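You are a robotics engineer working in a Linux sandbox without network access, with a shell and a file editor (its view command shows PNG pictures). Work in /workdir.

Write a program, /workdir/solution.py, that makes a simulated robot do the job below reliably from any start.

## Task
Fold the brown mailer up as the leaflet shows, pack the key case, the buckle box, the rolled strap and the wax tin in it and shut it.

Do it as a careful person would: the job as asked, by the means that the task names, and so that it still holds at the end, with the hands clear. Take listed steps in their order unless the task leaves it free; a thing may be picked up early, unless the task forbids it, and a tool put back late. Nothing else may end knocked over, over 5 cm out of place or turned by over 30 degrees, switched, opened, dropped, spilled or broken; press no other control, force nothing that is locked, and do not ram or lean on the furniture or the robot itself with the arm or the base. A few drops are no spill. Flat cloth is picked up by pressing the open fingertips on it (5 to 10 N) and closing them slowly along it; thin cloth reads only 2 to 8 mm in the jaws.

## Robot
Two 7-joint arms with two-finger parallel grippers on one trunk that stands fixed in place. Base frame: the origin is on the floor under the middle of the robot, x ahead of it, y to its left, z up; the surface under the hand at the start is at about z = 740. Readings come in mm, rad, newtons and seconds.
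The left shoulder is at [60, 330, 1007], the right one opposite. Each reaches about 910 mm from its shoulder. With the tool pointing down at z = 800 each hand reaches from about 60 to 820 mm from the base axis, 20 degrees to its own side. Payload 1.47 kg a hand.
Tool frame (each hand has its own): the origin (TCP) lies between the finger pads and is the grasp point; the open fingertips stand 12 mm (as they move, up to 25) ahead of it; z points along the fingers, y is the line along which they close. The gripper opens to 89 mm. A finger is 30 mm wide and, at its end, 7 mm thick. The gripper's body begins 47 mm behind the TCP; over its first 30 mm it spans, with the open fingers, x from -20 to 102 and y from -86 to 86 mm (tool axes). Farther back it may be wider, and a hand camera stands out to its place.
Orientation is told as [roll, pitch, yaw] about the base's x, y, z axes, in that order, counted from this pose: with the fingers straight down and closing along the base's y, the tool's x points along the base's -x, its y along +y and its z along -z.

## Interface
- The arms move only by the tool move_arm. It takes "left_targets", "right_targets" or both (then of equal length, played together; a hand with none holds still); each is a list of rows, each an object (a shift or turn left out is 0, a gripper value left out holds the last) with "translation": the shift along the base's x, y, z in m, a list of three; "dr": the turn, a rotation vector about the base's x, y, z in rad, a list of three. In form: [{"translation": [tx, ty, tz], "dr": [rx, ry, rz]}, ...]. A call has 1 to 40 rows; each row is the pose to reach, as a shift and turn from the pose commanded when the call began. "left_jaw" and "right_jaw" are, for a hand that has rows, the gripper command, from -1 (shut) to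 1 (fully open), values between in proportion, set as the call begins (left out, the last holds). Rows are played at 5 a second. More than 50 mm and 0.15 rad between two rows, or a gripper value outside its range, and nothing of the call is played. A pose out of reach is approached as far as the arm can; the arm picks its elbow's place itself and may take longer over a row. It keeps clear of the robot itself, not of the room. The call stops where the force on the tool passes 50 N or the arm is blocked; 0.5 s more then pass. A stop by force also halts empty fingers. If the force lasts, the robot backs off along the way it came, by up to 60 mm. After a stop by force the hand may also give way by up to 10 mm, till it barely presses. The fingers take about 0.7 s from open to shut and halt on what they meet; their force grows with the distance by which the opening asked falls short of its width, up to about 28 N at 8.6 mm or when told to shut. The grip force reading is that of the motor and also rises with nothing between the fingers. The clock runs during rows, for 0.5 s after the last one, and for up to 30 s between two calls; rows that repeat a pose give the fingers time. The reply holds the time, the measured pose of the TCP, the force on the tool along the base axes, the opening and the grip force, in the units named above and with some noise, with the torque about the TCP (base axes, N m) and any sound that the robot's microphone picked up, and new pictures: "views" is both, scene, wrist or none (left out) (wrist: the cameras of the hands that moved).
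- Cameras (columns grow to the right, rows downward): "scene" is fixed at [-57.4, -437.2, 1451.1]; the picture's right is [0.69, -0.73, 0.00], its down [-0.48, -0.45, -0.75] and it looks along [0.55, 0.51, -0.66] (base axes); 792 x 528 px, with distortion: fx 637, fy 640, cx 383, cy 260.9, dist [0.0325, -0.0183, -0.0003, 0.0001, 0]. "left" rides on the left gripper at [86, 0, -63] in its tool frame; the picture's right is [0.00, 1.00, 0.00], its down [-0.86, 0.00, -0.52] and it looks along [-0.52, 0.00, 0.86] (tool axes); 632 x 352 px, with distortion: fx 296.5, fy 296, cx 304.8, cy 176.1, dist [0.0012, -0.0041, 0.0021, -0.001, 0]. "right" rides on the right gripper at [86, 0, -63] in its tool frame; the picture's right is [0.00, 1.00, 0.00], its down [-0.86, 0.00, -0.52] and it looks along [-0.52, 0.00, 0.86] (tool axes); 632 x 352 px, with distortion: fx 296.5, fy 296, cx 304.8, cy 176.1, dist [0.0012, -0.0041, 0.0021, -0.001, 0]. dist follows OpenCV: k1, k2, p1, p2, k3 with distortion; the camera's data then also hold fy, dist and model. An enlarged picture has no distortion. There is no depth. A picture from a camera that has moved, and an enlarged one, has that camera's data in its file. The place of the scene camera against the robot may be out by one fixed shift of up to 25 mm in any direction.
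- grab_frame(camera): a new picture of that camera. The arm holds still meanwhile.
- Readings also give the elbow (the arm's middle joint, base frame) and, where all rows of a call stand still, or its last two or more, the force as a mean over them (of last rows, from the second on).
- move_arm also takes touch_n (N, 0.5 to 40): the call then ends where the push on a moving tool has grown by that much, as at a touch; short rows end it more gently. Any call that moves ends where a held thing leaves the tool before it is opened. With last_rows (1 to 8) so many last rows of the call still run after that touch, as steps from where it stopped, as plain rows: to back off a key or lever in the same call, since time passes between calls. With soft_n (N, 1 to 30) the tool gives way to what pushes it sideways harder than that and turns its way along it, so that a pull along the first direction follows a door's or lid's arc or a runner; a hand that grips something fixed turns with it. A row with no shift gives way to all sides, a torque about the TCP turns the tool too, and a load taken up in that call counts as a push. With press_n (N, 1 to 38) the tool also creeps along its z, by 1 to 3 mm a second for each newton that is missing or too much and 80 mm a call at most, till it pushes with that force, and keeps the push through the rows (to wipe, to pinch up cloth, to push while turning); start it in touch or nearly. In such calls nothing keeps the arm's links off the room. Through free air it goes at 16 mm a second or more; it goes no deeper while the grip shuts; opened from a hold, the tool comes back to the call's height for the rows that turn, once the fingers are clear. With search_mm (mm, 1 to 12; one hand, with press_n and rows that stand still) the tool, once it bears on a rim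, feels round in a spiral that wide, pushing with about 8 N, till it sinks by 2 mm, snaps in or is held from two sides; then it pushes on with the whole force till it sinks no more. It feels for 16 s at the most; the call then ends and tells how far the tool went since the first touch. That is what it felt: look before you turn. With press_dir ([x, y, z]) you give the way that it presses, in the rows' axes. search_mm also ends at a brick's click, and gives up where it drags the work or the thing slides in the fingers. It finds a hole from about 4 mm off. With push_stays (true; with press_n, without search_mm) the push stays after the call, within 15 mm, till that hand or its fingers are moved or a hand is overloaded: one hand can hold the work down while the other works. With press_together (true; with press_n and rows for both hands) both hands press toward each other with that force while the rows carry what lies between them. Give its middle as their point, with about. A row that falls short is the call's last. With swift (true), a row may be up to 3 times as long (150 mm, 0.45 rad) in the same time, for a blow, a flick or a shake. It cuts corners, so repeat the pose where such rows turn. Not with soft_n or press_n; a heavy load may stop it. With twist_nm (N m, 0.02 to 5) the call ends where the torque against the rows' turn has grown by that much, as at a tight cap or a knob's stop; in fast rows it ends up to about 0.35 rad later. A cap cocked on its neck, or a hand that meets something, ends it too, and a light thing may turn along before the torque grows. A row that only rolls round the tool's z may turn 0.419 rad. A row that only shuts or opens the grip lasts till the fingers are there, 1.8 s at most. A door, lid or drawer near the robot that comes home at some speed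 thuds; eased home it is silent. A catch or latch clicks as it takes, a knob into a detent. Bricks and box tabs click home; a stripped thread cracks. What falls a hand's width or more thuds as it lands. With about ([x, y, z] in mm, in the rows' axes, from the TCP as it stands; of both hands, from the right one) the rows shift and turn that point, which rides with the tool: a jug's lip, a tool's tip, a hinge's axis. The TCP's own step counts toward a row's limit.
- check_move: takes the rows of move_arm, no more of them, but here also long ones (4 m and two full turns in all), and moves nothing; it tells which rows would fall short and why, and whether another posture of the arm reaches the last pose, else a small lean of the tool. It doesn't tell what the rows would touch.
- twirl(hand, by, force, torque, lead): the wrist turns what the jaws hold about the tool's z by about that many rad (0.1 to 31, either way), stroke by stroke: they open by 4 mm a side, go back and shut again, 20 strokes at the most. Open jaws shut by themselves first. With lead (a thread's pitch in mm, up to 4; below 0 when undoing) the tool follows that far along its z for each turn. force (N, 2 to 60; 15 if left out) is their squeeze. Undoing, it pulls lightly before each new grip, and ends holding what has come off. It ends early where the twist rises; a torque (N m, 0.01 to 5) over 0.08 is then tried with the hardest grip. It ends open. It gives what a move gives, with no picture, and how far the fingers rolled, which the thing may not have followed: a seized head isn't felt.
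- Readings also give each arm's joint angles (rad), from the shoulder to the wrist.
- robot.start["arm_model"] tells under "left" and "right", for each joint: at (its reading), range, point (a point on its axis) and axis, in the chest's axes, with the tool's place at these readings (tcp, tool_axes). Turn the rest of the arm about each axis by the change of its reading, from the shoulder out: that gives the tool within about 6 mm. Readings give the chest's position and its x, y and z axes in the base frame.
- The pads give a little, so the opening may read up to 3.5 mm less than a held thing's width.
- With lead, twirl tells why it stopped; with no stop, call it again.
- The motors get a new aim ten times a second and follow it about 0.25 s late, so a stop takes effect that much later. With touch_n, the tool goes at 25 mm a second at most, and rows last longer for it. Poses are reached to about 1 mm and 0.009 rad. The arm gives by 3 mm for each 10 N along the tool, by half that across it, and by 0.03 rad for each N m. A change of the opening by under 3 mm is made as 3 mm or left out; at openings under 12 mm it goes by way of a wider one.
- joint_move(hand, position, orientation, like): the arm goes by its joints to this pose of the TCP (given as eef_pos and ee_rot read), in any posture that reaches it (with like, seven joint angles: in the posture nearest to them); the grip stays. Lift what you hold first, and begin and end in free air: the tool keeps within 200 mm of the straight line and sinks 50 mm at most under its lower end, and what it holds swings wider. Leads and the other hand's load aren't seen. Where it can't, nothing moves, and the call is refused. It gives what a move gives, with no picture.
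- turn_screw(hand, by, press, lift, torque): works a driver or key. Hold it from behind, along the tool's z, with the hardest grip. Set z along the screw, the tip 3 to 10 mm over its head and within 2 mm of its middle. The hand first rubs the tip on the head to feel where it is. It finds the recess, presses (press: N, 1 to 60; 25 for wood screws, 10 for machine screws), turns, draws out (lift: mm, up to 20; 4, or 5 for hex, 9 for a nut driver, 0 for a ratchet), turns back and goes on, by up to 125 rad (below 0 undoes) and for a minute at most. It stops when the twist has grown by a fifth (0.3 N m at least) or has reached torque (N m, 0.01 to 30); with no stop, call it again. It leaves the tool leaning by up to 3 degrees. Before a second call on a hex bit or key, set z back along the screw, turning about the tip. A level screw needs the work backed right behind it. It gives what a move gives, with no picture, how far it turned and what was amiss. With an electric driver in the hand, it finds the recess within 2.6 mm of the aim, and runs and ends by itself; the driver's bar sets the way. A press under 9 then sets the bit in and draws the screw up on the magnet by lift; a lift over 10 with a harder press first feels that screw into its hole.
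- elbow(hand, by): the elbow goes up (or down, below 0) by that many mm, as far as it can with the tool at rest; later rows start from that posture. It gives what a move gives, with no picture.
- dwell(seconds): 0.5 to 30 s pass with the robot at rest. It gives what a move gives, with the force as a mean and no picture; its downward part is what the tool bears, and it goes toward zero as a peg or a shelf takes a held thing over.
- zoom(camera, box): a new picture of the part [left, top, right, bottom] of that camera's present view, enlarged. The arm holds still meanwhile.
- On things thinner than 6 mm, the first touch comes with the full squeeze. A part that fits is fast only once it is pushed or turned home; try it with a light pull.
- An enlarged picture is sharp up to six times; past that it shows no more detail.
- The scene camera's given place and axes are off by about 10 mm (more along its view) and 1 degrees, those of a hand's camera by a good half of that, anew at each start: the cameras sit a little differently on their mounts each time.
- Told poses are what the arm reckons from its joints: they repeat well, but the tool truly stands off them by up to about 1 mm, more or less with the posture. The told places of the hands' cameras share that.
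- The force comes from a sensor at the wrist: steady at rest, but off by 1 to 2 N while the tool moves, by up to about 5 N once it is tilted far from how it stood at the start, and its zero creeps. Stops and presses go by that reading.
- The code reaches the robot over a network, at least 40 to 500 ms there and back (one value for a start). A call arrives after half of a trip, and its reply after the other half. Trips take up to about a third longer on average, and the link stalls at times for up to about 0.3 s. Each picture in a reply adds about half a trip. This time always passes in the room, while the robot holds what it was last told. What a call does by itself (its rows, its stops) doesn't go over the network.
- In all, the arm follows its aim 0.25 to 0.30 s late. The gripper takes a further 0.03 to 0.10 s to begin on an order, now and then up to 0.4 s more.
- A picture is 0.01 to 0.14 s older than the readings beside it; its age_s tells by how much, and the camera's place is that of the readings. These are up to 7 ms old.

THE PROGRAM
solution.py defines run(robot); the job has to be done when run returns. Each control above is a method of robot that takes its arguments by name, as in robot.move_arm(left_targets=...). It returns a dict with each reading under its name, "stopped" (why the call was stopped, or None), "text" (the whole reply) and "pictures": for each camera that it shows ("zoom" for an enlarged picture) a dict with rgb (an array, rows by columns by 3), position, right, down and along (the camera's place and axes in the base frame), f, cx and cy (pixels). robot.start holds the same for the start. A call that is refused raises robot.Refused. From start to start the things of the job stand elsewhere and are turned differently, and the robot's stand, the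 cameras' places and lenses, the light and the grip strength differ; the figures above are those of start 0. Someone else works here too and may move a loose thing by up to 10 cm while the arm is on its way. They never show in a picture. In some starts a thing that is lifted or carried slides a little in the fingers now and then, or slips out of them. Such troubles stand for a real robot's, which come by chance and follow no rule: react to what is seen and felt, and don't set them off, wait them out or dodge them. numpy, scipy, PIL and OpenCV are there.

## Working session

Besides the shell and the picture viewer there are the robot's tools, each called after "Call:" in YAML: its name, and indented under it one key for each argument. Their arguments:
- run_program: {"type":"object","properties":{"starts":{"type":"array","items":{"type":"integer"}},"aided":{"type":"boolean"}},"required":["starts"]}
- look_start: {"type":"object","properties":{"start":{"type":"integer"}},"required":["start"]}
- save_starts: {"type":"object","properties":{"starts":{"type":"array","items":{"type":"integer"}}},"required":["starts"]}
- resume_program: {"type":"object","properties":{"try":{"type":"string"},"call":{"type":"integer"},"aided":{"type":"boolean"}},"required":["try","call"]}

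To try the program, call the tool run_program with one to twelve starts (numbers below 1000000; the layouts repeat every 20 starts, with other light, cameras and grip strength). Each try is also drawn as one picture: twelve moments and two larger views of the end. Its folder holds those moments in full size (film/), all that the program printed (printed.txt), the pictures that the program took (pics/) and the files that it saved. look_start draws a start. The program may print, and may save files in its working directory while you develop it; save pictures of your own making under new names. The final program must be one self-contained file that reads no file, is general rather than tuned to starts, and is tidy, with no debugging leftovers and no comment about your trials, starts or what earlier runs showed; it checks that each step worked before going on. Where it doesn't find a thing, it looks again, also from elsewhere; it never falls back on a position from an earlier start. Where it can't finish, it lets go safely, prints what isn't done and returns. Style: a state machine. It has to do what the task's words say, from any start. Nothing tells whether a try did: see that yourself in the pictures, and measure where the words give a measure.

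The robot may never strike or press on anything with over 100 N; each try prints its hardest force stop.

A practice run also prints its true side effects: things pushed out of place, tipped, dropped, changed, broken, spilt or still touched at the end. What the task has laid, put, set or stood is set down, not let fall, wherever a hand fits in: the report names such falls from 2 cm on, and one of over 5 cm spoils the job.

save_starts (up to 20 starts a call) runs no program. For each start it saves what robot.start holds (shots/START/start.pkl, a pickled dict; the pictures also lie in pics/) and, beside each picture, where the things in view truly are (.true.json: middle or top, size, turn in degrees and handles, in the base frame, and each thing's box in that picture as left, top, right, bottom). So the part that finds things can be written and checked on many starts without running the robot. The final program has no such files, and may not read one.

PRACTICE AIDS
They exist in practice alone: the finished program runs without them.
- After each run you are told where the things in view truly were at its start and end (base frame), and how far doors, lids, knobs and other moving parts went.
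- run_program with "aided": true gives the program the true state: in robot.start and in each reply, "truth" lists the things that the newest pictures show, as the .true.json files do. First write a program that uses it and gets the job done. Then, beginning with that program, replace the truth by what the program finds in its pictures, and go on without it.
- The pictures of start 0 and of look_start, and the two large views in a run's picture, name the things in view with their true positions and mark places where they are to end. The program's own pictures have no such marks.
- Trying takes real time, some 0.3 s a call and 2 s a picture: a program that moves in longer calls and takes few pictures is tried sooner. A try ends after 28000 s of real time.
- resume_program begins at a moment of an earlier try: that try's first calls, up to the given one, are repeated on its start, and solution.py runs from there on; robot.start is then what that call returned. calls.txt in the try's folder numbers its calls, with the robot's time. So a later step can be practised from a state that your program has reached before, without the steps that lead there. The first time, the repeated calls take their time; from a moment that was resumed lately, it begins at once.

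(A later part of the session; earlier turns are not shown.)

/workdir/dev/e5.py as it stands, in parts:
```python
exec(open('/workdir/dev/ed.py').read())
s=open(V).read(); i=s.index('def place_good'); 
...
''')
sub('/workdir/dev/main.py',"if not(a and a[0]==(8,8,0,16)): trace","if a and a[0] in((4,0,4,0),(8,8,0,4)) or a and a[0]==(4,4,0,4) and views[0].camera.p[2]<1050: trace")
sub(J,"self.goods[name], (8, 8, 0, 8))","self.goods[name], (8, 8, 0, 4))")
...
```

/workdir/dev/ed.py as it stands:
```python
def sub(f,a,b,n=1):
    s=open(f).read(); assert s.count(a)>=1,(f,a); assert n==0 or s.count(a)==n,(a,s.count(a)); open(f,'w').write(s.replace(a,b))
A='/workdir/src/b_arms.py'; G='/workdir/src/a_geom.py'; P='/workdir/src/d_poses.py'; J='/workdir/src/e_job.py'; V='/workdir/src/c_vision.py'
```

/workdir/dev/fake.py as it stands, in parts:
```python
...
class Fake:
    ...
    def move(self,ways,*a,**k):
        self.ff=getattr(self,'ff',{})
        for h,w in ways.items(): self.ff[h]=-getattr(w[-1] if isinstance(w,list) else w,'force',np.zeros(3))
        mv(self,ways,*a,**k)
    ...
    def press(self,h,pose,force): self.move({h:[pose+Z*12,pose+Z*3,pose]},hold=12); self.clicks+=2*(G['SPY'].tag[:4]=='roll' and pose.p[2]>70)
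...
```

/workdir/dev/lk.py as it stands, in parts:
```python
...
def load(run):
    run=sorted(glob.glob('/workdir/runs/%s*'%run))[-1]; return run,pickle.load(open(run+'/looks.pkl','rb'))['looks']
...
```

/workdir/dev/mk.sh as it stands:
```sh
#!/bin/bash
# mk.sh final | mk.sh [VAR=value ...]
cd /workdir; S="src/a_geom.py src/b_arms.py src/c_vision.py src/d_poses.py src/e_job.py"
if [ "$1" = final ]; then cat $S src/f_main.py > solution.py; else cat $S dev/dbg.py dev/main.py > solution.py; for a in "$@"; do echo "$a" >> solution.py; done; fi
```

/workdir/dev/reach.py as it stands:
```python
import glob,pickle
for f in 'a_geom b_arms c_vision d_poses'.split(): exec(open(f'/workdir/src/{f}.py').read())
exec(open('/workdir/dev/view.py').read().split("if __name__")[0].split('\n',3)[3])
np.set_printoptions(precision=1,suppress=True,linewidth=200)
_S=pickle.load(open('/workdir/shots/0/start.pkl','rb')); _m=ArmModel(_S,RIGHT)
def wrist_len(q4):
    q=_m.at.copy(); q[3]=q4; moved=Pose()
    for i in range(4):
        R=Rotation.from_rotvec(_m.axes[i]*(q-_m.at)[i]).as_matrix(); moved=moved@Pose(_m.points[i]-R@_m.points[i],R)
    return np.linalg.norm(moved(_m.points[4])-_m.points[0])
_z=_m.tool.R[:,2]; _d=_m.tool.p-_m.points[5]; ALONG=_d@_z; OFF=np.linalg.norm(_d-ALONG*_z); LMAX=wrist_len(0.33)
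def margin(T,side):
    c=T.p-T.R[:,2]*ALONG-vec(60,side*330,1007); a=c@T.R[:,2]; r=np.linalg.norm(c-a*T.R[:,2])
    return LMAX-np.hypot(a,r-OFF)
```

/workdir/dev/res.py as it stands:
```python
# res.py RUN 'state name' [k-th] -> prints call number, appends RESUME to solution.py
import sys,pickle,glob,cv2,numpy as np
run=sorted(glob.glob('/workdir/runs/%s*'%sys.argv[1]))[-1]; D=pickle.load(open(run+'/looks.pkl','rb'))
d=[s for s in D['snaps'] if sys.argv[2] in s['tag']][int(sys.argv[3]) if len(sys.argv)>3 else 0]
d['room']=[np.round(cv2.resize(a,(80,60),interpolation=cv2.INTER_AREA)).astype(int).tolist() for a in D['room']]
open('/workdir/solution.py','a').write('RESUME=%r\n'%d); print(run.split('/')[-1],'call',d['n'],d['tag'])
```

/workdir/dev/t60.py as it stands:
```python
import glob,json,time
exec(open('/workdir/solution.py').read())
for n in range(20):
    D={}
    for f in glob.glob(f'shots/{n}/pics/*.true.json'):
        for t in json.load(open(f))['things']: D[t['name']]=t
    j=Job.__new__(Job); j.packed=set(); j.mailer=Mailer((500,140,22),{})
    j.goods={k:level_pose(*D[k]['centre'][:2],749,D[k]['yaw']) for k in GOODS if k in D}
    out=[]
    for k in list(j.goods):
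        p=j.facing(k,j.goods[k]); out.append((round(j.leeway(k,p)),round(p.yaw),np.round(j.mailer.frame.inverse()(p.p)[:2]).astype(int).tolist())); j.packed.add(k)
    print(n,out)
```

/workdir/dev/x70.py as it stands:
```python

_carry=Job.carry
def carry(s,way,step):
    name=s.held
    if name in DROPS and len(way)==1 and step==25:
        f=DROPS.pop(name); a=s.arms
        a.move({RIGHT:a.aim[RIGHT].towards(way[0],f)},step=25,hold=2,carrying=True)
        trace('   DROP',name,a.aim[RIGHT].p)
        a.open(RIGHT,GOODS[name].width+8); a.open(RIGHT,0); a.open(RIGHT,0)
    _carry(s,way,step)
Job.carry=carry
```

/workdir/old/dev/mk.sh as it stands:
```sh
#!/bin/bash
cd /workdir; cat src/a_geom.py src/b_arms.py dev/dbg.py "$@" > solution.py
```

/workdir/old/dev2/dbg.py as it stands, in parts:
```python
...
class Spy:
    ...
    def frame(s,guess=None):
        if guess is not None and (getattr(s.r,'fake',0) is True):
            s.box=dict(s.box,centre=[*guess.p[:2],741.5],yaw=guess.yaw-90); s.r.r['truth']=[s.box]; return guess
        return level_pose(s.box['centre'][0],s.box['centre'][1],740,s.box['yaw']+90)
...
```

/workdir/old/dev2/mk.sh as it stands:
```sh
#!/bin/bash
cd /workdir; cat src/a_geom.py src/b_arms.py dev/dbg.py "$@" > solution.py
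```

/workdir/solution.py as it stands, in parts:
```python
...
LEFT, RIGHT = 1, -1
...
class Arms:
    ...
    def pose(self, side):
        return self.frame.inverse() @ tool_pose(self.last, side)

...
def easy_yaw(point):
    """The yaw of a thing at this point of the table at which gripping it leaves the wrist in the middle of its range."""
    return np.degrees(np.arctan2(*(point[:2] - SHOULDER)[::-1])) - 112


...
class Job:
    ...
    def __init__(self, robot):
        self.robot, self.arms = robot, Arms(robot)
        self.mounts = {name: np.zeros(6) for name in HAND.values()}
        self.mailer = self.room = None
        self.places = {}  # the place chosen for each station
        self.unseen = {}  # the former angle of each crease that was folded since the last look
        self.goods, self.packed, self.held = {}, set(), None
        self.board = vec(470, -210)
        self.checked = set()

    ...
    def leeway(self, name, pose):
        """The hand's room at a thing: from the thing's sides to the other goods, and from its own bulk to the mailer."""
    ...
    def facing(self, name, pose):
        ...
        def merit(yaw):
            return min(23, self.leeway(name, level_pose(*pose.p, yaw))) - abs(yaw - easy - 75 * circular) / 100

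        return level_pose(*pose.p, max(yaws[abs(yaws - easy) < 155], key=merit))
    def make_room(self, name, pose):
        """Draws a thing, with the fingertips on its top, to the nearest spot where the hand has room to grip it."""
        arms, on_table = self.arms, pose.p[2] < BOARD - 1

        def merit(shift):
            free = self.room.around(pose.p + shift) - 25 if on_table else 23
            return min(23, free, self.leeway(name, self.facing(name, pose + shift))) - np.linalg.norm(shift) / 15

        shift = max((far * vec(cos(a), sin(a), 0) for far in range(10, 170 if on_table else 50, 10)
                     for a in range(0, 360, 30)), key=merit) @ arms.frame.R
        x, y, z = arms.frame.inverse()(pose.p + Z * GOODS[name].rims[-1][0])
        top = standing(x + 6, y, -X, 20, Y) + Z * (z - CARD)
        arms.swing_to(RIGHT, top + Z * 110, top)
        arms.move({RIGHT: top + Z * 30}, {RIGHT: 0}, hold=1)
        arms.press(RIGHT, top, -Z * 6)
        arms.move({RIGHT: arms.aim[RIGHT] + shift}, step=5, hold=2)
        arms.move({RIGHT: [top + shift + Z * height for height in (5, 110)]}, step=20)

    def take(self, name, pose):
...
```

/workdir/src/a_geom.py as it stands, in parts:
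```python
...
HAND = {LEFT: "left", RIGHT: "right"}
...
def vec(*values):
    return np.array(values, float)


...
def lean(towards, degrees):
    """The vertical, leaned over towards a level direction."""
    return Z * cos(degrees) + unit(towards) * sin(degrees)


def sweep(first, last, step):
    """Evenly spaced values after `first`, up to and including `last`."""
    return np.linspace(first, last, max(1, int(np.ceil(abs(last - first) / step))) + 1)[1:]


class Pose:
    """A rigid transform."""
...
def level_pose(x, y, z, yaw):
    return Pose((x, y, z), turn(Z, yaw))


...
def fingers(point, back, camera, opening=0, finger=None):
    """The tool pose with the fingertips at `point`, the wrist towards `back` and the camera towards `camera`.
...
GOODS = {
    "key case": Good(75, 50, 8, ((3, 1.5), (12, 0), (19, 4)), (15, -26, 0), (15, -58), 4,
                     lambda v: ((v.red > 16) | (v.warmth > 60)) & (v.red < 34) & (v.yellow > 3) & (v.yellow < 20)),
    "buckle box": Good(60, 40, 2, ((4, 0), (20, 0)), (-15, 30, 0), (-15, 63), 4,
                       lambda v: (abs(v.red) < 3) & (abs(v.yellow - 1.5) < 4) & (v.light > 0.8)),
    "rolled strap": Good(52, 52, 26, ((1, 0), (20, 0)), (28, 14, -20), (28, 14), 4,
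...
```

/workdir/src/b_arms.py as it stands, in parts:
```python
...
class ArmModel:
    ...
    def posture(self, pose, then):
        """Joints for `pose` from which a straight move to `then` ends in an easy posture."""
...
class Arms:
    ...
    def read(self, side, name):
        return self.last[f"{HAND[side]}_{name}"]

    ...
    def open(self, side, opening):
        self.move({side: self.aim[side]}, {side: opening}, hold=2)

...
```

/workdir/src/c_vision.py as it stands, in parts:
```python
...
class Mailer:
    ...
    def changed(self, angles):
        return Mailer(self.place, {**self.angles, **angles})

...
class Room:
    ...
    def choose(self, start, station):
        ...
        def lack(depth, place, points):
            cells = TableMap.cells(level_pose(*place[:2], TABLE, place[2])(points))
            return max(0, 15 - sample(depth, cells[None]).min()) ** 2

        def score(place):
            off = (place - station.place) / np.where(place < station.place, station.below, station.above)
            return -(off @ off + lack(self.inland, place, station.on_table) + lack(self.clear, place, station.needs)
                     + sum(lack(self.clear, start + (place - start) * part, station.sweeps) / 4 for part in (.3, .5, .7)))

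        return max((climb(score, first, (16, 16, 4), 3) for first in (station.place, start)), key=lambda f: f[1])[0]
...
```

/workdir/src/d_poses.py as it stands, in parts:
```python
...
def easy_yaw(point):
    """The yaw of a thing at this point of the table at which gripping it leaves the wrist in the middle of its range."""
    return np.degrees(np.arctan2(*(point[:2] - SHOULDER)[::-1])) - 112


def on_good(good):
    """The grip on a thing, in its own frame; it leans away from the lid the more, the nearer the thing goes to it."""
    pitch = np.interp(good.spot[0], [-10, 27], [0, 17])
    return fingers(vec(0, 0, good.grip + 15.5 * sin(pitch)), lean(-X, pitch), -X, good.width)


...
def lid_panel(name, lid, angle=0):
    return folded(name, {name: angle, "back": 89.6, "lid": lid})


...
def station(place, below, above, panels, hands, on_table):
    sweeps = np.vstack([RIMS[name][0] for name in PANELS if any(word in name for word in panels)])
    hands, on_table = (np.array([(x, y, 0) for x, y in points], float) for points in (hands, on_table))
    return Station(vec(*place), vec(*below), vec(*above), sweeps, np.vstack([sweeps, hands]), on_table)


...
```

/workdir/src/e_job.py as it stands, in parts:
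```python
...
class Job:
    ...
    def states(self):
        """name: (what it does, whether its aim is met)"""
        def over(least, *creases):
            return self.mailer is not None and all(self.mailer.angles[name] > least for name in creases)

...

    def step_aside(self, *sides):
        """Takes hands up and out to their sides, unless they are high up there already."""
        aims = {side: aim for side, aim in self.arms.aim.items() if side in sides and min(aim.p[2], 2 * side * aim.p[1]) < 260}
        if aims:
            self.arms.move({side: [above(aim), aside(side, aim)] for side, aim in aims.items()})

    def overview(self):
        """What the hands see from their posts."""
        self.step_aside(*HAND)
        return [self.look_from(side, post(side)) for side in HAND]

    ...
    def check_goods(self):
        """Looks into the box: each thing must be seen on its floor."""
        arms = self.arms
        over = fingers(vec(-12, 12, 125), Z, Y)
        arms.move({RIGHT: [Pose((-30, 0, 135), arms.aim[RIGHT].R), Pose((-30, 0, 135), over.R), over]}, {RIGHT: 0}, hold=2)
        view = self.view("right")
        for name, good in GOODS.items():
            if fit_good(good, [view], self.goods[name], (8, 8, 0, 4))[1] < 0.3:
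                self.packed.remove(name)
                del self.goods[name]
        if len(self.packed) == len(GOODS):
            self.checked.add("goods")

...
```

```bash
cd /workdir && cat > dev/t61.py <<'EOF'
exec(open('/workdir/dev/reach.py').read())
np.set_printoptions(precision=2)
for p in ((445,-97),(330,-220),(600,-150),(350,-50),(500,-320)):
  print(p)
  e=easy_yaw(vec(*p,749))
  for d in (-175,-155,-135,-90,0,90,135,155,175):
    T=level_pose(*p,749,e+d)@on_good(GOODS['key case']); q=_m.posture(T+Z*130,T); print('  ',d,q)
EOF
python3 dev/t61.py
```

```text
(445, -97)
   -175 [ 0.41 -0.02  0.04  2.26  0.26  0.88  1.62]
   -155 [0.41 0.03 0.04 2.19 0.24 0.97 1.28]
   -135 [0.42 0.08 0.04 2.11 0.2  1.05 0.97]
   -90 [0.49 0.15 0.01 2.   0.07 1.18 0.32]
   0 [ 0.67  0.07 -0.04  2.12 -0.2   1.05 -0.99]
   90 [ 0.32 -0.12  0.25  2.41 -0.08  0.67 -2.67]
   135 [ 0.74 -0.12 -0.23  2.41  0.09  0.67  2.64]
   155 [ 0.44 -0.09  0.04  2.36  0.22  0.74  2.18]
   175 [ 0.42 -0.05  0.04  2.3   0.26  0.83  1.79]
(330, -220)
   -175 [ 0.27 -0.6  -0.03  2.77  0.22  0.95  1.6 ]
   -155 [ 0.26 -0.53 -0.03  2.7   0.22  1.01  1.25]
   -135 [ 0.27 -0.46 -0.02  2.64  0.19  1.07  0.94]
   -90 [ 0.34 -0.37 -0.01  2.56  0.07  1.15  0.3 ]
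   0 [ 0.5  -0.47  0.02  2.65 -0.19  1.07 -0.95]
   90 [ 0.59 -0.76 -0.15  2.89 -0.26  0.84 -2.52]
   135 [ 0.2  -0.76  0.14  2.89  0.25  0.84  2.51]
   155 [ 0.3  -0.7  -0.02  2.85  0.18  0.87  2.18]
   175 [ 0.28 -0.64 -0.03  2.8   0.22  0.92  1.78]
(600, -150)
   -175 [0.19 0.35 0.07 1.78 0.21 0.98 1.68]
   -155 [0.19 0.4  0.06 1.69 0.2  1.09 1.35]
   -135 [0.2  0.46 0.05 1.59 0.17 1.19 1.03]
   -90 [0.28 0.56 0.02 1.42 0.06 1.36 0.34]
   0 [ 0.44  0.46 -0.05  1.59 -0.17  1.19 -1.05]
   90 [ 0.03  0.27  0.35  1.95 -0.24  0.77 -2.57]
   135 [ 0.6   0.27 -0.32  1.95  0.24  0.77  2.55]
   155 [0.21 0.28 0.06 1.9  0.17 0.83 2.23]
   175 [0.19 0.32 0.07 1.83 0.2  0.92 1.86]
(350, -50)
   -175 [ 0.65 -0.18  0.02  2.42  0.26  0.87  1.6 ]
   -155 [ 0.64 -0.12  0.02  2.35  0.25  0.96  1.27]
   -135 [ 0.65 -0.07  0.02  2.29  0.21  1.03  0.96]
   -90 [0.72 0.01 0.01 2.18 0.07 1.14 0.31]
   0 [ 0.89 -0.07 -0.02  2.29 -0.21  1.03 -0.97]
   90 [ 0.68 -0.28  0.12  2.56 -0.07  0.67 -2.67]
   135 [ 0.84 -0.28 -0.11  2.56  0.09  0.68  2.64]
   155 [ 0.68 -0.25  0.02  2.52  0.22  0.74  2.17]
   175 [ 0.65 -0.2   0.02  2.46  0.26  0.83  1.78]
(500, -320)
   -175 [-0.11 -0.06  0.04  2.3   0.26  0.87  1.61]
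   -155 [-0.11 -0.    0.04  2.22  0.24  0.97  1.28]
   -135 [-0.1   0.05  0.03  2.15  0.2   1.05  0.97]
   -90 [-0.03  0.12  0.01  2.04  0.07  1.17  0.31]
   0 [ 0.15  0.04 -0.03  2.16 -0.2   1.04 -0.98]
   90 [-0.18 -0.16  0.23  2.44 -0.07  0.67 -2.67]
   135 [ 0.2  -0.15 -0.21  2.44  0.08  0.67  2.65]
   155 [-0.08 -0.12  0.04  2.4   0.22  0.74  2.17]
   175 [-0.1  -0.08  0.04  2.33  0.26  0.83  1.79]
```

```bash
cd /workdir && python3 - <<'EOF'
exec(open('/workdir/dev/ed.py').read())
sub(P,"[::-1])) - 112","[::-1])) - 172")
sub(J,'''            return min(23, self.leeway(name, level_pose(*pose.p, yaw))) - abs(yaw - easy - 75 * circular) / 100
''','''            to_turn = abs(easy + (135 if circular else 60) - yaw)  # roughly, on the way into the box
            return min(23, self.leeway(name, level_pose(*pose.p, yaw))) - to_turn / 100
''')
sub(J,'''        arms.move({RIGHT: top + Z * 30}, {RIGHT: 0}, hold=1)
        arms.press(RIGHT, top, -Z * 6)
        arms.move({RIGHT: arms.aim[RIGHT] + shift}, step=5, hold=2)
        arms.move({RIGHT: [top + shift + Z * height for height in (5, 110)]}, step=20)
''','''        arms.move({RIGHT: top + Z * 45}, {RIGHT: 0}, hold=1)
        arms.move({RIGHT: top - Z * 4}, step=2, touch_n=3)
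        pressed = arms.aim[RIGHT] - Z * 2
        arms.move({RIGHT: [pressed, pressed + shift]}, step=5, hold=2)
        arms.move({RIGHT: [pressed + shift + Z * height for height in (6, 110)]}, step=20)
''')
EOF
dev/mk.sh final && python3 dev/t60.py | sed -n '5p;7p;8p;10p;19p'; dev/mk.sh; for l in 18 6; do OMP_NUM_THREADS=1 python3 dev/fake.py $l | tail & done; wait
dev/mk.sh "STOP='fold the wings in'" GIVEUP=9 "DROPS={'key case':0.22,'buckle box':0.2,'rolled strap':0.27,'wax tin':0.3}" && python3 dev/res.py 072_start105 'pack the key' 1 && cat dev/x70.py >> solution.py
```

```text
4 [(47, 13, [-318, -197]), (248, -167, [-334, -288]), (209, -17, [-239, -303]), (140, -2, [-219, -213])]
6 [(47, -171, [-34, -445]), (144, -171, [-11, -356]), (53, -21, [-106, -334]), (248, -36, [-133, -422])]
7 [(46, -159, [-66, -335]), (66, -159, [-63, -243]), (112, -9, [-160, -241]), (200, -24, [-167, -334])]
9 [(47, -135, [-98, -269]), (26, -135, [-131, -183]), (147, 0, [-221, -220]), (185, -15, [-190, -308])]
18 [(47, 71, [-140, -200]), (64, -109, [-209, -139]), (188, -4, [-271, -213]), (169, -19, [-206, -277])]
end check the box call 508 t 1025 shorts []
left min [-0.9, -1.0, -0.6, 1.3, -0.8, -0.1, -1.8] max [0.8, 0.8, 1.3, 3.1, 1.7, 1.5, 2.3]
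right min [-0.1, -0.7, -1.2, 1.1, -0.9, -0.4, -3.0] max [1.9, 1.0, 0.6, 3.0, 1.4, 1.8, 2.6]
end check the box call 506 t 1020 shorts []
left min [-0.9, -0.8, -0.6, 1.4, -0.8, -0.1, -1.6] max [0.8, 0.8, 1.3, 3.1, 1.7, 1.5, 2.4]
right min [-0.2, -0.2, -1.2, 1.1, -0.6, -0.4, -2.9] max [1.9, 1.0, 0.6, 2.5, 1.4, 1.8, 2.6]
072_start105 call 397 pack the key case
```

Call:
resume_program:
  try: "072_start105"
  call: 397
  aided: true

```text
start 105: the program ran to its end; ended at 1254 s after 251 calls; force stops 0; side effects: none; picture: runs/077_start105/film.png
truly, at the start (base frame, mm): brown mailer middle [415.0, 307.0, 741.0], turned -131.0 degrees; key case middle [359.0, -131.0, 758.0], turned -16.0 degrees; brown mailer inside top [418.0, 304.0, 743.0], turned -131.0 degrees; buckle box middle [331.0, -219.0, 759.0], turned -16.0 degrees; rolled strap middle [424.0, -246.0, 759.0], turned -16.0 degrees; wax tin middle [456.0, -160.0, 758.0], turned -16.0 degrees; spares board middle [386.0, -193.0, 744.0], turned -16.0 degrees; brown mailer right back ear middle [402.0, 148.0, 741.0], turned to 0.0 degrees (shut 90.0, open 0.0); brown mailer back wall middle [487.0, 244.0, 741.0], turned to -0.0 degrees (shut 90.0, open 0.0); brown mailer right lid wing middle [484.0, 95.0, 741.0], turned to 0.0 degrees (shut 90.0, open 0.0); brown mailer right outer wall middle [327.0, 204.0, 741.0], turned to 0.0 degrees (shut 90.0, open 0.0); brown mailer right wall top middle [304.0, 178.0, 741.0], turned to 0.0 degrees (shut 90.0, open 0.0); brown mailer lid middle [558.0, 183.0, 741.0], turned to 0.0 degrees (shut 90.0, open 0.0); brown mailer right inner wall middle [282.0, 152.0, 741.0], turned to 0.0 degrees (shut 90.0, open 0.0); brown mailer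 right front ear middle [259.0, 271.0, 741.0], turned to -0.0 degrees (shut 90.0, open 0.0); brown mailer tuck flap middle [627.0, 124.0, 741.0], turned to -0.0 degrees (shut 90.0, open 0.0)
truly, at the end (base frame, mm): brown mailer middle [501.0, 148.0, 741.0], turned -68.0 degrees; key case middle [537.0, 101.0, 752.0], turned 24.0 degrees; brown mailer inside top [505.0, 150.0, 743.0], turned -68.0 degrees; buckle box middle [465.0, 203.0, 753.0], turned -158.0 degrees; rolled strap middle [524.0, 172.0, 753.0], turned -83.0 degrees; wax tin middle [483.0, 147.0, 752.0], turned -57.0 degrees; brown mailer lid middle [566.0, 175.0, 867.0], turned to -4.9 degrees (shut 90.0, open 0.0); brown mailer tuck flap middle [575.0, 178.0, 956.0], turned to -1.2 degrees (shut 90.0, open 0.0); brown mailer left wall top middle [463.0, 241.0, 805.0], turned to 90.0 degrees (shut 90.0, open 0.0); brown mailer front wall middle [441.0, 124.0, 773.0], turned to 89.4 degrees (shut 90.0, open 0.0); brown mailer left lid wing middle [523.0, 282.0, 868.0], turned to 1.0 degrees (shut 90.0, open 0.0); brown mailer back wall middle [561.0, 173.0, 773.0], turned to 89.4 degrees (shut 90.0, open 0.0); brown mailer right wall top middle [538.0, 56.0, 804.0], turned to 90.6 degrees (shut 90.0, open 0.0); brown mailer left inner wall middle [465.0, 238.0, 773.0], turned to 89.3 degrees (shut 90.0, open 0.0); brown mailer left outer wall middle [462.0, 244.0, 773.0], turned to 89.6 degrees (shut 90.0, open 0.0); brown mailer left front ear middle [430.0, 228.0, 772.0], turned to 89.6 degrees (shut 90.0, open 0.0)
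truly, parts that move: brown mailer right back ear turns from 90 (shut) to 0 (open) degrees: 0 at the start, 0 to 89.6 on the way, 89.6 at the end; brown mailer back wall turns from 90 (shut) to 0 (open) degrees: -0 at the start, -0 to 89.4 on the way, 89.4 at the end; brown mailer right lid wing turns from 90 (shut) to 0 (open) degrees: 0 at the start, 0 to 0 on the way, 0 at the end; brown mailer right outer wall turns from 90 (shut) to 0 (open) degrees: 0 at the start, 0 to 89.6 on the way, 89.6 at the end; brown mailer right wall top turns from 90 (shut) to 0 (open) degrees: 0 at the start, 0 to 90.6 on the way, 90.6 at the end; brown mailer lid turns from 90 (shut) to 0 (open) degrees: 0 at the start, -4.9 to 0 on the way, -4.9 at the end; brown mailer right inner wall turns from 90 (shut) to 0 (open) degrees: 0 at the start, 0 to 88.8 on the way, 88.8 at the end; brown mailer right front ear turns from 90 (shut) to 0 (open) degrees: -0 at the start, -0 to 89.6 on the way, 89.6 at the end
[419] pack the key case: the key case slipped out
[484] pack the buckle box: the buckle box slipped out
[549] pack the rolled strap: the rolled strap slipped out
[611] pack the wax tin: the wax tin slipped out
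end fold the wings in call 648 t 1254 shorts []
```

```bash
cd /workdir && grep -n "MOVED\|!!\|DROP" runs/077_start105/trace.txt | cut -c1-130; dev/mk.sh "STOP='pack the buckle box'" && python3 dev/res.py 072_start107 'pack the key' 1
```

```text
12:   DROP key case [ -72.5 -161.2  110.4]
15:!!  Trouble('the key case slipped out')
23:   MOVED key case [497.0, -25.0, 749.0] -> [473.0, -39.0, 749.0] -159.0 0
37:   MOVED key case [524.0, 131.0, 752.0] -> [537.0, 102.0, 752.0] 22.0 0
45:   DROP buckle box [ -75.1 -152.5  109. ]
48:!!  Trouble('the buckle box slipped out')
56:   MOVED buckle box [489.0, -18.0, 750.0] -> [463.0, -32.0, 750.0] 23.0 0
70:   MOVED buckle box [478.0, 171.0, 753.0] -> [466.0, 202.0, 753.0] -157.0 0
77:   DROP rolled strap [ -64.2 -140.2  111.2]
80:!!  Trouble('the rolled strap slipped out')
96:   MOVED wax tin [456.0, -160.0, 758.0] -> [399.0, -159.0, 758.0] -19.0 0
104:   DROP wax tin [ -70.5 -138.7  113. ]
107:!!  Trouble('the wax tin slipped out')
072_start107 call 442 pack the key case
```

Call:
resume_program:
  try: "072_start107"
  call: 442
  aided: true

```text
start 107: the program ran to its end; ended at 1015 s after 32 calls; force stops 0; side effects: none; picture: runs/078_start107/film.png
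truly, at the start (base frame, mm): brown mailer middle [381.0, 316.0, 741.0], turned -76.0 degrees; key case middle [564.0, -195.0, 758.0], turned -159.0 degrees; brown mailer inside top [385.0, 317.0, 743.0], turned -76.0 degrees; buckle box middle [533.0, -109.0, 759.0], turned -159.0 degrees; rolled strap middle [442.0, -143.0, 759.0], turned -159.0 degrees; wax tin middle [470.0, -231.0, 758.0], turned -159.0 degrees; brown mailer right back ear middle [503.0, 213.0, 741.0], turned to 0.0 degrees (shut 90.0, open 0.0); brown mailer right outer wall middle [413.0, 185.0, 741.0], turned to 0.0 degrees (shut 90.0, open 0.0); spares board middle [505.0, -162.0, 744.0], turned -159.0 degrees; brown mailer back wall middle [474.0, 338.0, 741.0], turned to -0.0 degrees (shut 90.0, open 0.0); brown mailer right wall top middle [421.0, 151.0, 741.0], turned to 0.0 degrees (shut 90.0, open 0.0); brown mailer right lid wing middle [593.0, 249.0, 741.0], turned to 0.0 degrees (shut 90.0, open 0.0); brown mailer right inner wall middle [429.0, 117.0, 741.0], turned to 0.0 degrees (shut 90.0, open 0.0); brown mailer lid middle [565.0, 361.0, 741.0], turned to 0.0 degrees (shut 90.0, open 0.0); brown mailer right front ear middle [320.0, 169.0, 741.0], turned to -0.0 degrees (shut 90.0, open 0.0); brown mailer front wall middle [288.0, 293.0, 741.0], turned to 0.0 degrees (shut 90.0, open 0.0)
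truly, at the end (base frame, mm): brown mailer middle [500.0, 148.0, 741.0], turned -68.0 degrees; key case middle [538.0, 102.0, 752.0], turned 22.0 degrees; brown mailer inside top [504.0, 149.0, 743.0], turned -68.0 degrees; buckle box middle [533.0, -108.0, 759.0], turned -159.0 degrees; rolled strap middle [442.0, -143.0, 759.0], turned -159.0 degrees; wax tin middle [470.0, -231.0, 758.0], turned -159.0 degrees; brown mailer lid middle [568.0, 175.0, 866.0], turned to -6.7 degrees (shut 90.0, open 0.0); brown mailer right wall top middle [538.0, 55.0, 805.0], turned to 88.1 degrees (shut 90.0, open 0.0); brown mailer back wall middle [560.0, 172.0, 773.0], turned to 89.2 degrees (shut 90.0, open 0.0); brown mailer tuck flap middle [580.0, 180.0, 956.0], turned to -1.3 degrees (shut 90.0, open 0.0); brown mailer front wall middle [441.0, 124.0, 773.0], turned to 89.5 degrees (shut 90.0, open 0.0); brown mailer right lid wing middle [612.0, 68.0, 868.0], turned to 0.0 degrees (shut 90.0, open 0.0); brown mailer right inner wall middle [536.0, 58.0, 774.0], turned to 91.3 degrees (shut 90.0, open 0.0); brown mailer left wall top middle [463.0, 241.0, 804.0], turned to 90.7 degrees (shut 90.0, open 0.0); brown mailer right outer wall middle [539.0, 52.0, 773.0], turned to 89.6 degrees (shut 90.0, open 0.0); brown mailer right back ear middle [571.0, 68.0, 772.0], turned to 89.6 degrees (shut 90.0, open 0.0)
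truly, parts that move: brown mailer right back ear turns from 90 (shut) to 0 (open) degrees: 0 at the start, 0 to 89.6 on the way, 89.6 at the end; brown mailer right outer wall turns from 90 (shut) to 0 (open) degrees: 0 at the start, 0 to 89.6 on the way, 89.6 at the end; brown mailer back wall turns from 90 (shut) to 0 (open) degrees: -0 at the start, -0 to 89.2 on the way, 89.2 at the end; brown mailer right wall top turns from 90 (shut) to 0 (open) degrees: 0 at the start, 0 to 88.1 on the way, 88.1 at the end; brown mailer right lid wing turns from 90 (shut) to 0 (open) degrees: 0 at the start, 0 to 0 on the way, 0 at the end; brown mailer right inner wall turns from 90 (shut) to 0 (open) degrees: 0 at the start, 0 to 91.3 on the way, 91.3 at the end; brown mailer lid turns from 90 (shut) to 0 (open) degrees: 0 at the start, -6.8 to 0 on the way, -6.7 at the end; brown mailer right front ear turns from 90 (shut) to 0 (open) degrees: -0 at the start, -0 to 89.6 on the way, 89.6 at the end
end pack the buckle box call 474 t 1015 shorts []
```

```bash
cd /workdir && cut -c1-150 runs/078_start107/trace.txt | head -30; python3 - <<'EOF'
import pickle
L=pickle.load(open('runs/078_start107/log.pkl','rb'))
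for e in (L[0],L[-1]): print({k:(t['centre'],t.get('yaw')) for k,t in e['things'].items() if 'centre' in t})
EOF
```

```text
442 t938 L[0 -0 0]w0 R[-1 1 0]w70 (500,149,-0) 22/0 LT=91 RT=88 lid=-7 LO=90 RO=90 RI=91 LI=89
== pack the key case at call 442 t938
444 t946 L[-0 -0 0]w0 R[-0 1 -1]w70 (500,149,-0) 22/0 RFE=90 RBE=90
445 t947 L[-0 -0 0]w0 R[-0 1 -1]w0 (500,149,-0) 22/0 
446 t953 L[-0 -0 0]w0 R[-1 1 -0]w0 (500,149,-0) 22/0  STOP stopped in row 25 (right hand): the force on the tool changed by as much as was asked; the
   MOVED key case [535.0, -163.0, 758.0] -> [536.0, -181.0, 758.0] -163.0 0
447 t955 L[-0 -0 0]w0 R[0 2 2]w0 (500,149,-0) 22/0 
448 t958 L[-1 -0 -0]w0 R[-0 1 -1]w0 (500,149,-0) 22/0 
449 t960 L[-0 -0 -0]w0 R[-0 1 -1]w89 (500,149,-0) 22/0 
450 t962 L[-0 -0 -0]w0 R[-1 0 1]w89 (500,149,-0) 22/0 LFE=90 LBE=90
454 t971 L[-1 -0 0]w0 R[-1 0 0]w70 (500,149,-0) 22/0 
   good key case [ 536.  -183.4  749. ] -163.0 share 1.00 moved [-0.2 -0.1  0. ] err [ 0.  -1.4  0.5] 0.0
   good key case [ 536.7 -182.2  749. ] -163.5 share 0.97 moved [0. 0. 0.] err [ 0.7 -0.2  0.5] -0.5
460 t979 L[-0 -0 0]w0 R[-1 0 1]w50 (500,149,-0) 22/0 
462 t989 L[-1 -0 -0]w0 R[-0 1 -1]w50 (500,149,-0) 22/0 front=90
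   look [499.5 149.4  22. ] misfit 0.002 0.4s err [-0.5  0.4 -0. ] 
465 t993 L[-1 -0 0]w0 R[-0 1 -1]w50 (500,149,-0) 22/0 back=89
   good key case [522.8 131.1 824.2] 22.0 share 0.93 moved [-0.5 -0.2 -0. ] err [-1.2  0.1  0.7] -1.0
468 t998 L[-1 -0 0]w0 R[-1 1 0]w50 (500,149,-0) 22/0  STOP stopped in row 9 (right hand): the force on the tool changed by as much as was asked; the 
469 t1000 L[-1 -0 0]w0 R[-0 1 -0]w55 (500,149,-0) 22/0 
471 t1008 L[-0 -0 -0]w0 R[-0 1 -1]w16 (500,149,-0) 22/0 
   MOVED key case [524.0, 132.0, 752.0] -> [538.0, 102.0, 752.0] 22.0 0
473 t1013 L[-0 -0 -0]w0 R[-0 1 -0]w16 (500,148,-0) 22/0 
== pack the buckle box at call 474 t1015
{'key case': ([535.0, -164.0, 758.0], -163.0), 'buckle box': ([533.0, -108.0, 759.0], -159.0), 'rolled strap': ([442.0, -143.0, 759.0], -159.0), 'wax tin': ([470.0, -231.0, 758.0], -159.0)}
{'key case': ([538.0, 102.0, 752.0], 22.0), 'buckle box': ([533.0, -108.0, 759.0], -159.0), 'rolled strap': ([442.0, -143.0, 759.0], -159.0), 'wax tin': ([470.0, -231.0, 758.0], -159.0), 'spares board': ([505.0, -162.0, 744.0], -159.0)}
```

```bash
cd /workdir && python3 - <<'EOF'
exec(open('/workdir/dev/ed.py').read())
sub(J,'''step=2, touch_n=3)
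        pressed = arms.aim[RIGHT] - Z * 2''','''step=2, touch_n=4)
        pressed = arms.aim[RIGHT] - Z * 3''')
sub(J,"self.board = vec(470, -210)\n","self.look_at = vec(470, -210)  # where the search for the goods begins\n")
s=open(J).read().replace("self.board","self.look_at"); open(J,'w').write(s)
s=open('/workdir/dev/main.py').read().replace("s.board","s.look_at"); open('/workdir/dev/main.py','w').write(s)
EOF
dev/mk.sh final; cat src/f_main.py; head -12 solution.py; awk 'length>120{print FILENAME":"FNR": "length}' src/*.py; python3 -m pyflakes solution.py 2>&1 | head; python3 - <<'EOF'
import re,collections
s=open('/workdir/solution.py').read()
w=collections.Counter(re.findall(r'[A-Za-z_]\w+',s))
print([n for n in re.findall(r'(?:def|class) (\w+)',s)+re.findall(r'^([A-Z_]+) =',s,re.M) if w[n]<2])
EOF
grep -n "#" solution.py | cut -c1-170
```

```text
def run(robot):
    Job(robot).run()
import re
from collections import Counter, namedtuple
from functools import cached_property, lru_cache, partial

import cv2
import numpy as np
from scipy.spatial.transform import Rotation

# ---------------------------------------------------------------- geometry
# Lengths are in mm and angles in degrees unless a name says otherwise.

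X, Y, Z = np.eye(3)
src/c_vision.py:300: 122
src/d_poses.py:133: 121
src/d_poses.py:156: 121
src/e_job.py:41: 124
src/e_job.py:123: 127
src/e_job.py:334: 121
src/e_job.py:381: 121
src/e_job.py:440: 121
src/e_job.py:580: 123
src/e_job.py:600: 127
src/e_job.py:605: 125
src/e_job.py:671: 121
src/e_job.py:674: 124
python3.13: No module named pyflakes
['__matmul__', '__call__', '__add__', '__sub__']
9:# ---------------------------------------------------------------- geometry
10:# Lengths are in mm and angles in degrees unless a name says otherwise.
17:SHOULDER = np.array([60.0, -330.0])  # the right one, from above
114:# ---------------------------------------------------------------- the mailer
115:# Its frame lies on the table under the middle of its floor, X towards the lid and Y to the left.
163:# ---------------------------------------------------------------- the goods
164:# radius: of the corners; rims: (height, inset) of the rims of the coloured part; spot: where it is lowered into the box
165:# (x, y, yaw); end: where it is then slid to, clear of the tuck and where the open hand would not fit (x, y);
166:# grip: the fingertips' height.
195:# ---------------------------------------------------------------- the arms
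214:        self.range[3, 0] = 0.3  # never quite stretched
259:    MOST_LAG = 24  # an arm that yields much more than this counts as blocked
260:    JOINT_GIVE = vec(0.9, 0.85, 1.45, 1.3, 0.5, 1.5, 4) / 1000  # rad per N m
345:            pause = int(count > 1 and step > 20 and leg + 1 < legs)  # lets the lagging arm reach a corner
358:                # Card that brushed both fingers was taken for a load: take up the rows and the pushes again.
389:# ---------------------------------------------------------------- seeing
408:        if table.mean() > 0.05:  # the green table serves as a colour card
414:        self.kind = card.astype(np.float32) - table  # 1 card, -1 table, 0 anything else
562:            # Where the dark cut edge shows, the outline seems to lie halfway down it.
744:# ---------------------------------------------------------------- where the hands go
745:# Tool poses in the mailer's frame. `angle` is that of the crease being folded.
924:# Where the mailer is worked on: the place wished for (x, y, yaw), how readily it yields below and above that, the
925:# points that sweep the table on the way there, those that need free room there and those that must be over the table.
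940:# ---------------------------------------------------------------- the job
956:        self.places = {}  # the place chosen for each station
957:        self.unseen = {}  # the former angle of each crease that was folded since the last look
959:        self.look_at = vec(470, -210)  # where the search for the goods begins
1016:    # ------------------------------------------------------------ looking
1023:            view.kind[view.cover(map(view.outline, own)) > 0] = 0  # the fingers mirror the table's green
1025:            view.kind[(view.kind > 0) & ~self.room.behind(view)] = 0  # other things are brown, too
1028:            view.kind[(view.kind < 0) & (view.cover([view.outline(tin)]) > 0)] = 0  # it is as green as the table
1134:    # ------------------------------------------------------------ moving the mailer
1164:    # ------------------------------------------------------------ folding
1186:        sunk = Z * (arms.pose(side).p[2] - off.p[2])  # where the table really is
1284:        twisted = Pose(wall.p, turn(Z, 0.6 * side) @ wall.R)  # against the turn that the prying gives the mailer
1360:    # ------------------------------------------------------------ packing
1368:            slant = np.interp(np.linalg.norm(spot - SHOULDER), [430, 730], [8, 34])  # keeps far spots within reach
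1384:        for middle, half in (((0, 0), (66, 104)), ((75, 0), (35, 165))):  # round the box, and round its lid
1394:            to_turn = abs(easy + (135 if circular else 60) - yaw)  # roughly, on the way into the box
1479:        start = vec(min(lay.p[0], -90), lay.p[1], 70, easy + (lay.yaw - easy + 180) % 360 - 180)  # clear of the lid
1495:        if (abs(arms.frame.inverse()(self.goods[name].p)[:2]) > (64, 100)).any():  # unless it has fallen in
1527:    # ------------------------------------------------------------ shutting
1537:        down = 3 * Z  # keeps the box on the table, or the goods would creep forwards
1599:                         (71, 104, 33, 4), (75, 101, 29, 4)])  # lid, tuck, radius of the fingertip on the tuck, force
```

```bash
cd /workdir && awk 'length>120{print FILENAME":"FNR": "$0}' src/*.py
```

```text
src/c_vision.py:300:                      + sum(lack(self.clear, start + (place - start) * part, station.sweeps) / 4 for part in (.3, .5, .7)))
src/d_poses.py:133:     """The yaw of a thing at this point of the table at which gripping it leaves the wrist in the middle of its range."""
src/d_poses.py:156:     return lid_panel(HAND[side] + " wing", lid, angle) @ fingers(vec(213, side * 125, 1.5) + back * out, back, -side * Y)
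src/e_job.py:41:             states[f"fold the {name} ears in"] = partial(self.ears, side), over(60, name + " front ear", name + " back ear")
src/e_job.py:123:         aims = {side: aim for side, aim in self.arms.aim.items() if side in sides and min(aim.p[2], 2 * side * aim.p[1]) < 260}
src/e_job.py:334:             arms.move({side: [tip(a, np.interp(a, [0, 40], [47, 42])) for a in sweep(start[0], 143, 5)]}, step=9, hold=2)
src/e_job.py:381:         self.mailer = self.mailer.changed({"front": 88.5, "back": 88.5, name + " front ear": 90, name + " back ear": 90})
src/e_job.py:440:         """The hand's room at a thing: from the thing's sides to the other goods, and from its own bulk to the mailer."""
src/e_job.py:580:         arms.move({RIGHT: [Pose((-30, 0, 135), arms.aim[RIGHT].R), Pose((-30, 0, 135), over.R), over]}, {RIGHT: 0}, hold=2)
src/e_job.py:600:         arms.move({side: [on_wing(side, a, 0, 15) - down * min(1, a / 10) for a in sweep(0, 100, 5)] for side in HAND}, hold=2)
src/e_job.py:605:         arms.move({side: [on_wing(side, 100, a) - down * min(1.3, a / 6) for a in sweep(0, 45, 3)] for side in HAND}, hold=2)
src/e_job.py:671:                        LEFT: [self.braced(max(0, -force * cos(lid + tuck) - 2)) for lid, tuck, _, force in way]}, hold=2)
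src/e_job.py:674:         way = [fingers(lid_panel("lid", lid)(rear), lean(X, tilt), -Y, 54, X) for lid, tilt in ((75, 0), (76, 10), (83, 8))]
```

```bash
cd /workdir && python3 - <<'EOF'
exec(open('/workdir/dev/ed.py').read())
sub(V,'''            return -(off @ off + lack(self.inland, place, station.on_table) + lack(self.clear, place, station.needs)
                     + sum(lack(self.clear, start + (place - start) * part, station.sweeps) / 4 for part in (.3, .5, .7)))
''','''            way = sum(lack(self.clear, start + (place - start) * part, station.sweeps) for part in (0.3, 0.5, 0.7))
            return -(off @ off + lack(self.inland, place, station.on_table) + lack(self.clear, place, station.needs)
                     + way / 4)
''')
sub(P,"The yaw of a thing at this point of the table at which gripping it leaves the wrist in the middle of its range.","The yaw at which a thing that lies at this point is gripped with the wrist in the middle of its range.")
sub(P,'''    return lid_panel(HAND[side] + " wing", lid, angle) @ fingers(vec(213, side * 125, 1.5) + back * out, back, -side * Y)''',
'''    wing = lid_panel(HAND[side] + " wing", lid, angle)
    return wing @ fingers(vec(213, side * 125, 1.5) + back * out, back, -side * Y)''')
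sub(J,'''            states[f"fold the {name} ears in"] = partial(self.ears, side), over(60, name + " front ear", name + " back ear")''',
'''            ears = name + " front ear", name + " back ear"
            states[f"fold the {name} ears in"] = partial(self.ears, side), over(60, *ears)''')
sub(J,'''        aims = {side: aim for side, aim in self.arms.aim.items() if side in sides and min(aim.p[2], 2 * side * aim.p[1]) < 260}''',
'''        aims = {side: aim for side, aim in self.arms.aim.items() if aim.p[2] < 260 or side * aim.p[1] < 130}''')
sub(J,"def step_aside(self, *sides):\n        \"\"\"Takes hands up","def step_aside(self):\n        \"\"\"Takes the hands up")
s=open(J).read(); assert s.count("self.step_aside(*HAND)")==s.count("self.step_aside("); open(J,'w').write(s.replace("self.step_aside(*HAND)","self.step_aside()"))
sub(J,'''            arms.move({side: [tip(a, np.interp(a, [0, 40], [47, 42])) for a in sweep(start[0], 143, 5)]}, step=9, hold=2)''',
'''            way = [tip(a, np.interp(a, [0, 40], [47, 42])) for a in sweep(start[0], 143, 5)]
            arms.move({side: way}, step=9, hold=2)''')
sub(J,'''        self.mailer = self.mailer.changed({"front": 88.5, "back": 88.5, name + " front ear": 90, name + " back ear": 90})''',
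'''        squared = {"front": 88.5, "back": 88.5, name + " front ear": 90, name + " back ear": 90}
        self.mailer = self.mailer.changed(squared)''')
sub(J,"The hand's room at a thing: from the thing's sides to the other goods, and from its own bulk to the mailer.","The room to grip a thing: from its sides to the other goods, and from the hand's bulk to the mailer.")
sub(J,'''        over = fingers(vec(-12, 12, 125), Z, Y)
        arms.move({RIGHT: [Pose((-30, 0, 135), arms.aim[RIGHT].R), Pose((-30, 0, 135), over.R), over]}, {RIGHT: 0}, hold=2)''',
'''        high, over = vec(-30, 0, 135), fingers(vec(-12, 12, 125), Z, Y)
        arms.move({RIGHT: [Pose(high, arms.aim[RIGHT].R), Pose(high, over.R), over]}, {RIGHT: 0}, hold=2)''')
sub(J,'''for a in sweep(0, 100, 5)] for side in HAND}, hold=2)''','''for a in sweep(0, 100, 5)]
                   for side in HAND}, hold=2)''')
sub(J,'''for a in sweep(0, 45, 3)] for side in HAND}, hold=2)''','''for a in sweep(0, 45, 3)]
                   for side in HAND}, hold=2)''')
sub(J,'''for lid, tuck, _, force in way]}, hold=2)''','''for lid, tuck, _, force in way]},
                      hold=2)''')
sub(J,'''        way = [fingers(lid_panel("lid", lid)(rear), lean(X, tilt), -Y, 54, X) for lid, tilt in ((75, 0), (76, 10), (83, 8))]''',
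'''        way = [fingers(lid_panel("lid", lid)(rear), lean(X, tilt), -Y, 54, X)
               for lid, tilt in ((75, 0), (76, 10), (83, 8))]''')
s=open(G).read()
open(G,'w').write('''"""Folds the brown mailer, packs the four goods in it and shuts it.

A model of the mailer's panels is fitted to the outlines that the hands' cameras see, and all moves are laid out in
its frame. Creases are bent past their final angle, as the card springs back. `Job` holds the state machine.
"""
'''+s)
EOF
awk 'length>120{print FILENAME":"FNR": "$0}' src/*.py; dev/mk.sh;  OMP_NUM_THREADS=1 python3 dev/fake.py 3 | tail -3; dev/mk.sh final
```

```text
end check the box call 506 t 1005 shorts []
left min [-0.9, -0.8, -0.5, 1.4, -0.7, -0.0, -1.8] max [0.7, 0.8, 1.3, 3.1, 1.7, 1.5, 2.4]
right min [-0.1, -0.2, -1.2, 1.1, -0.6, -0.4, -2.9] max [1.9, 1.0, 0.4, 2.6, 1.4, 1.8, 2.6]
```

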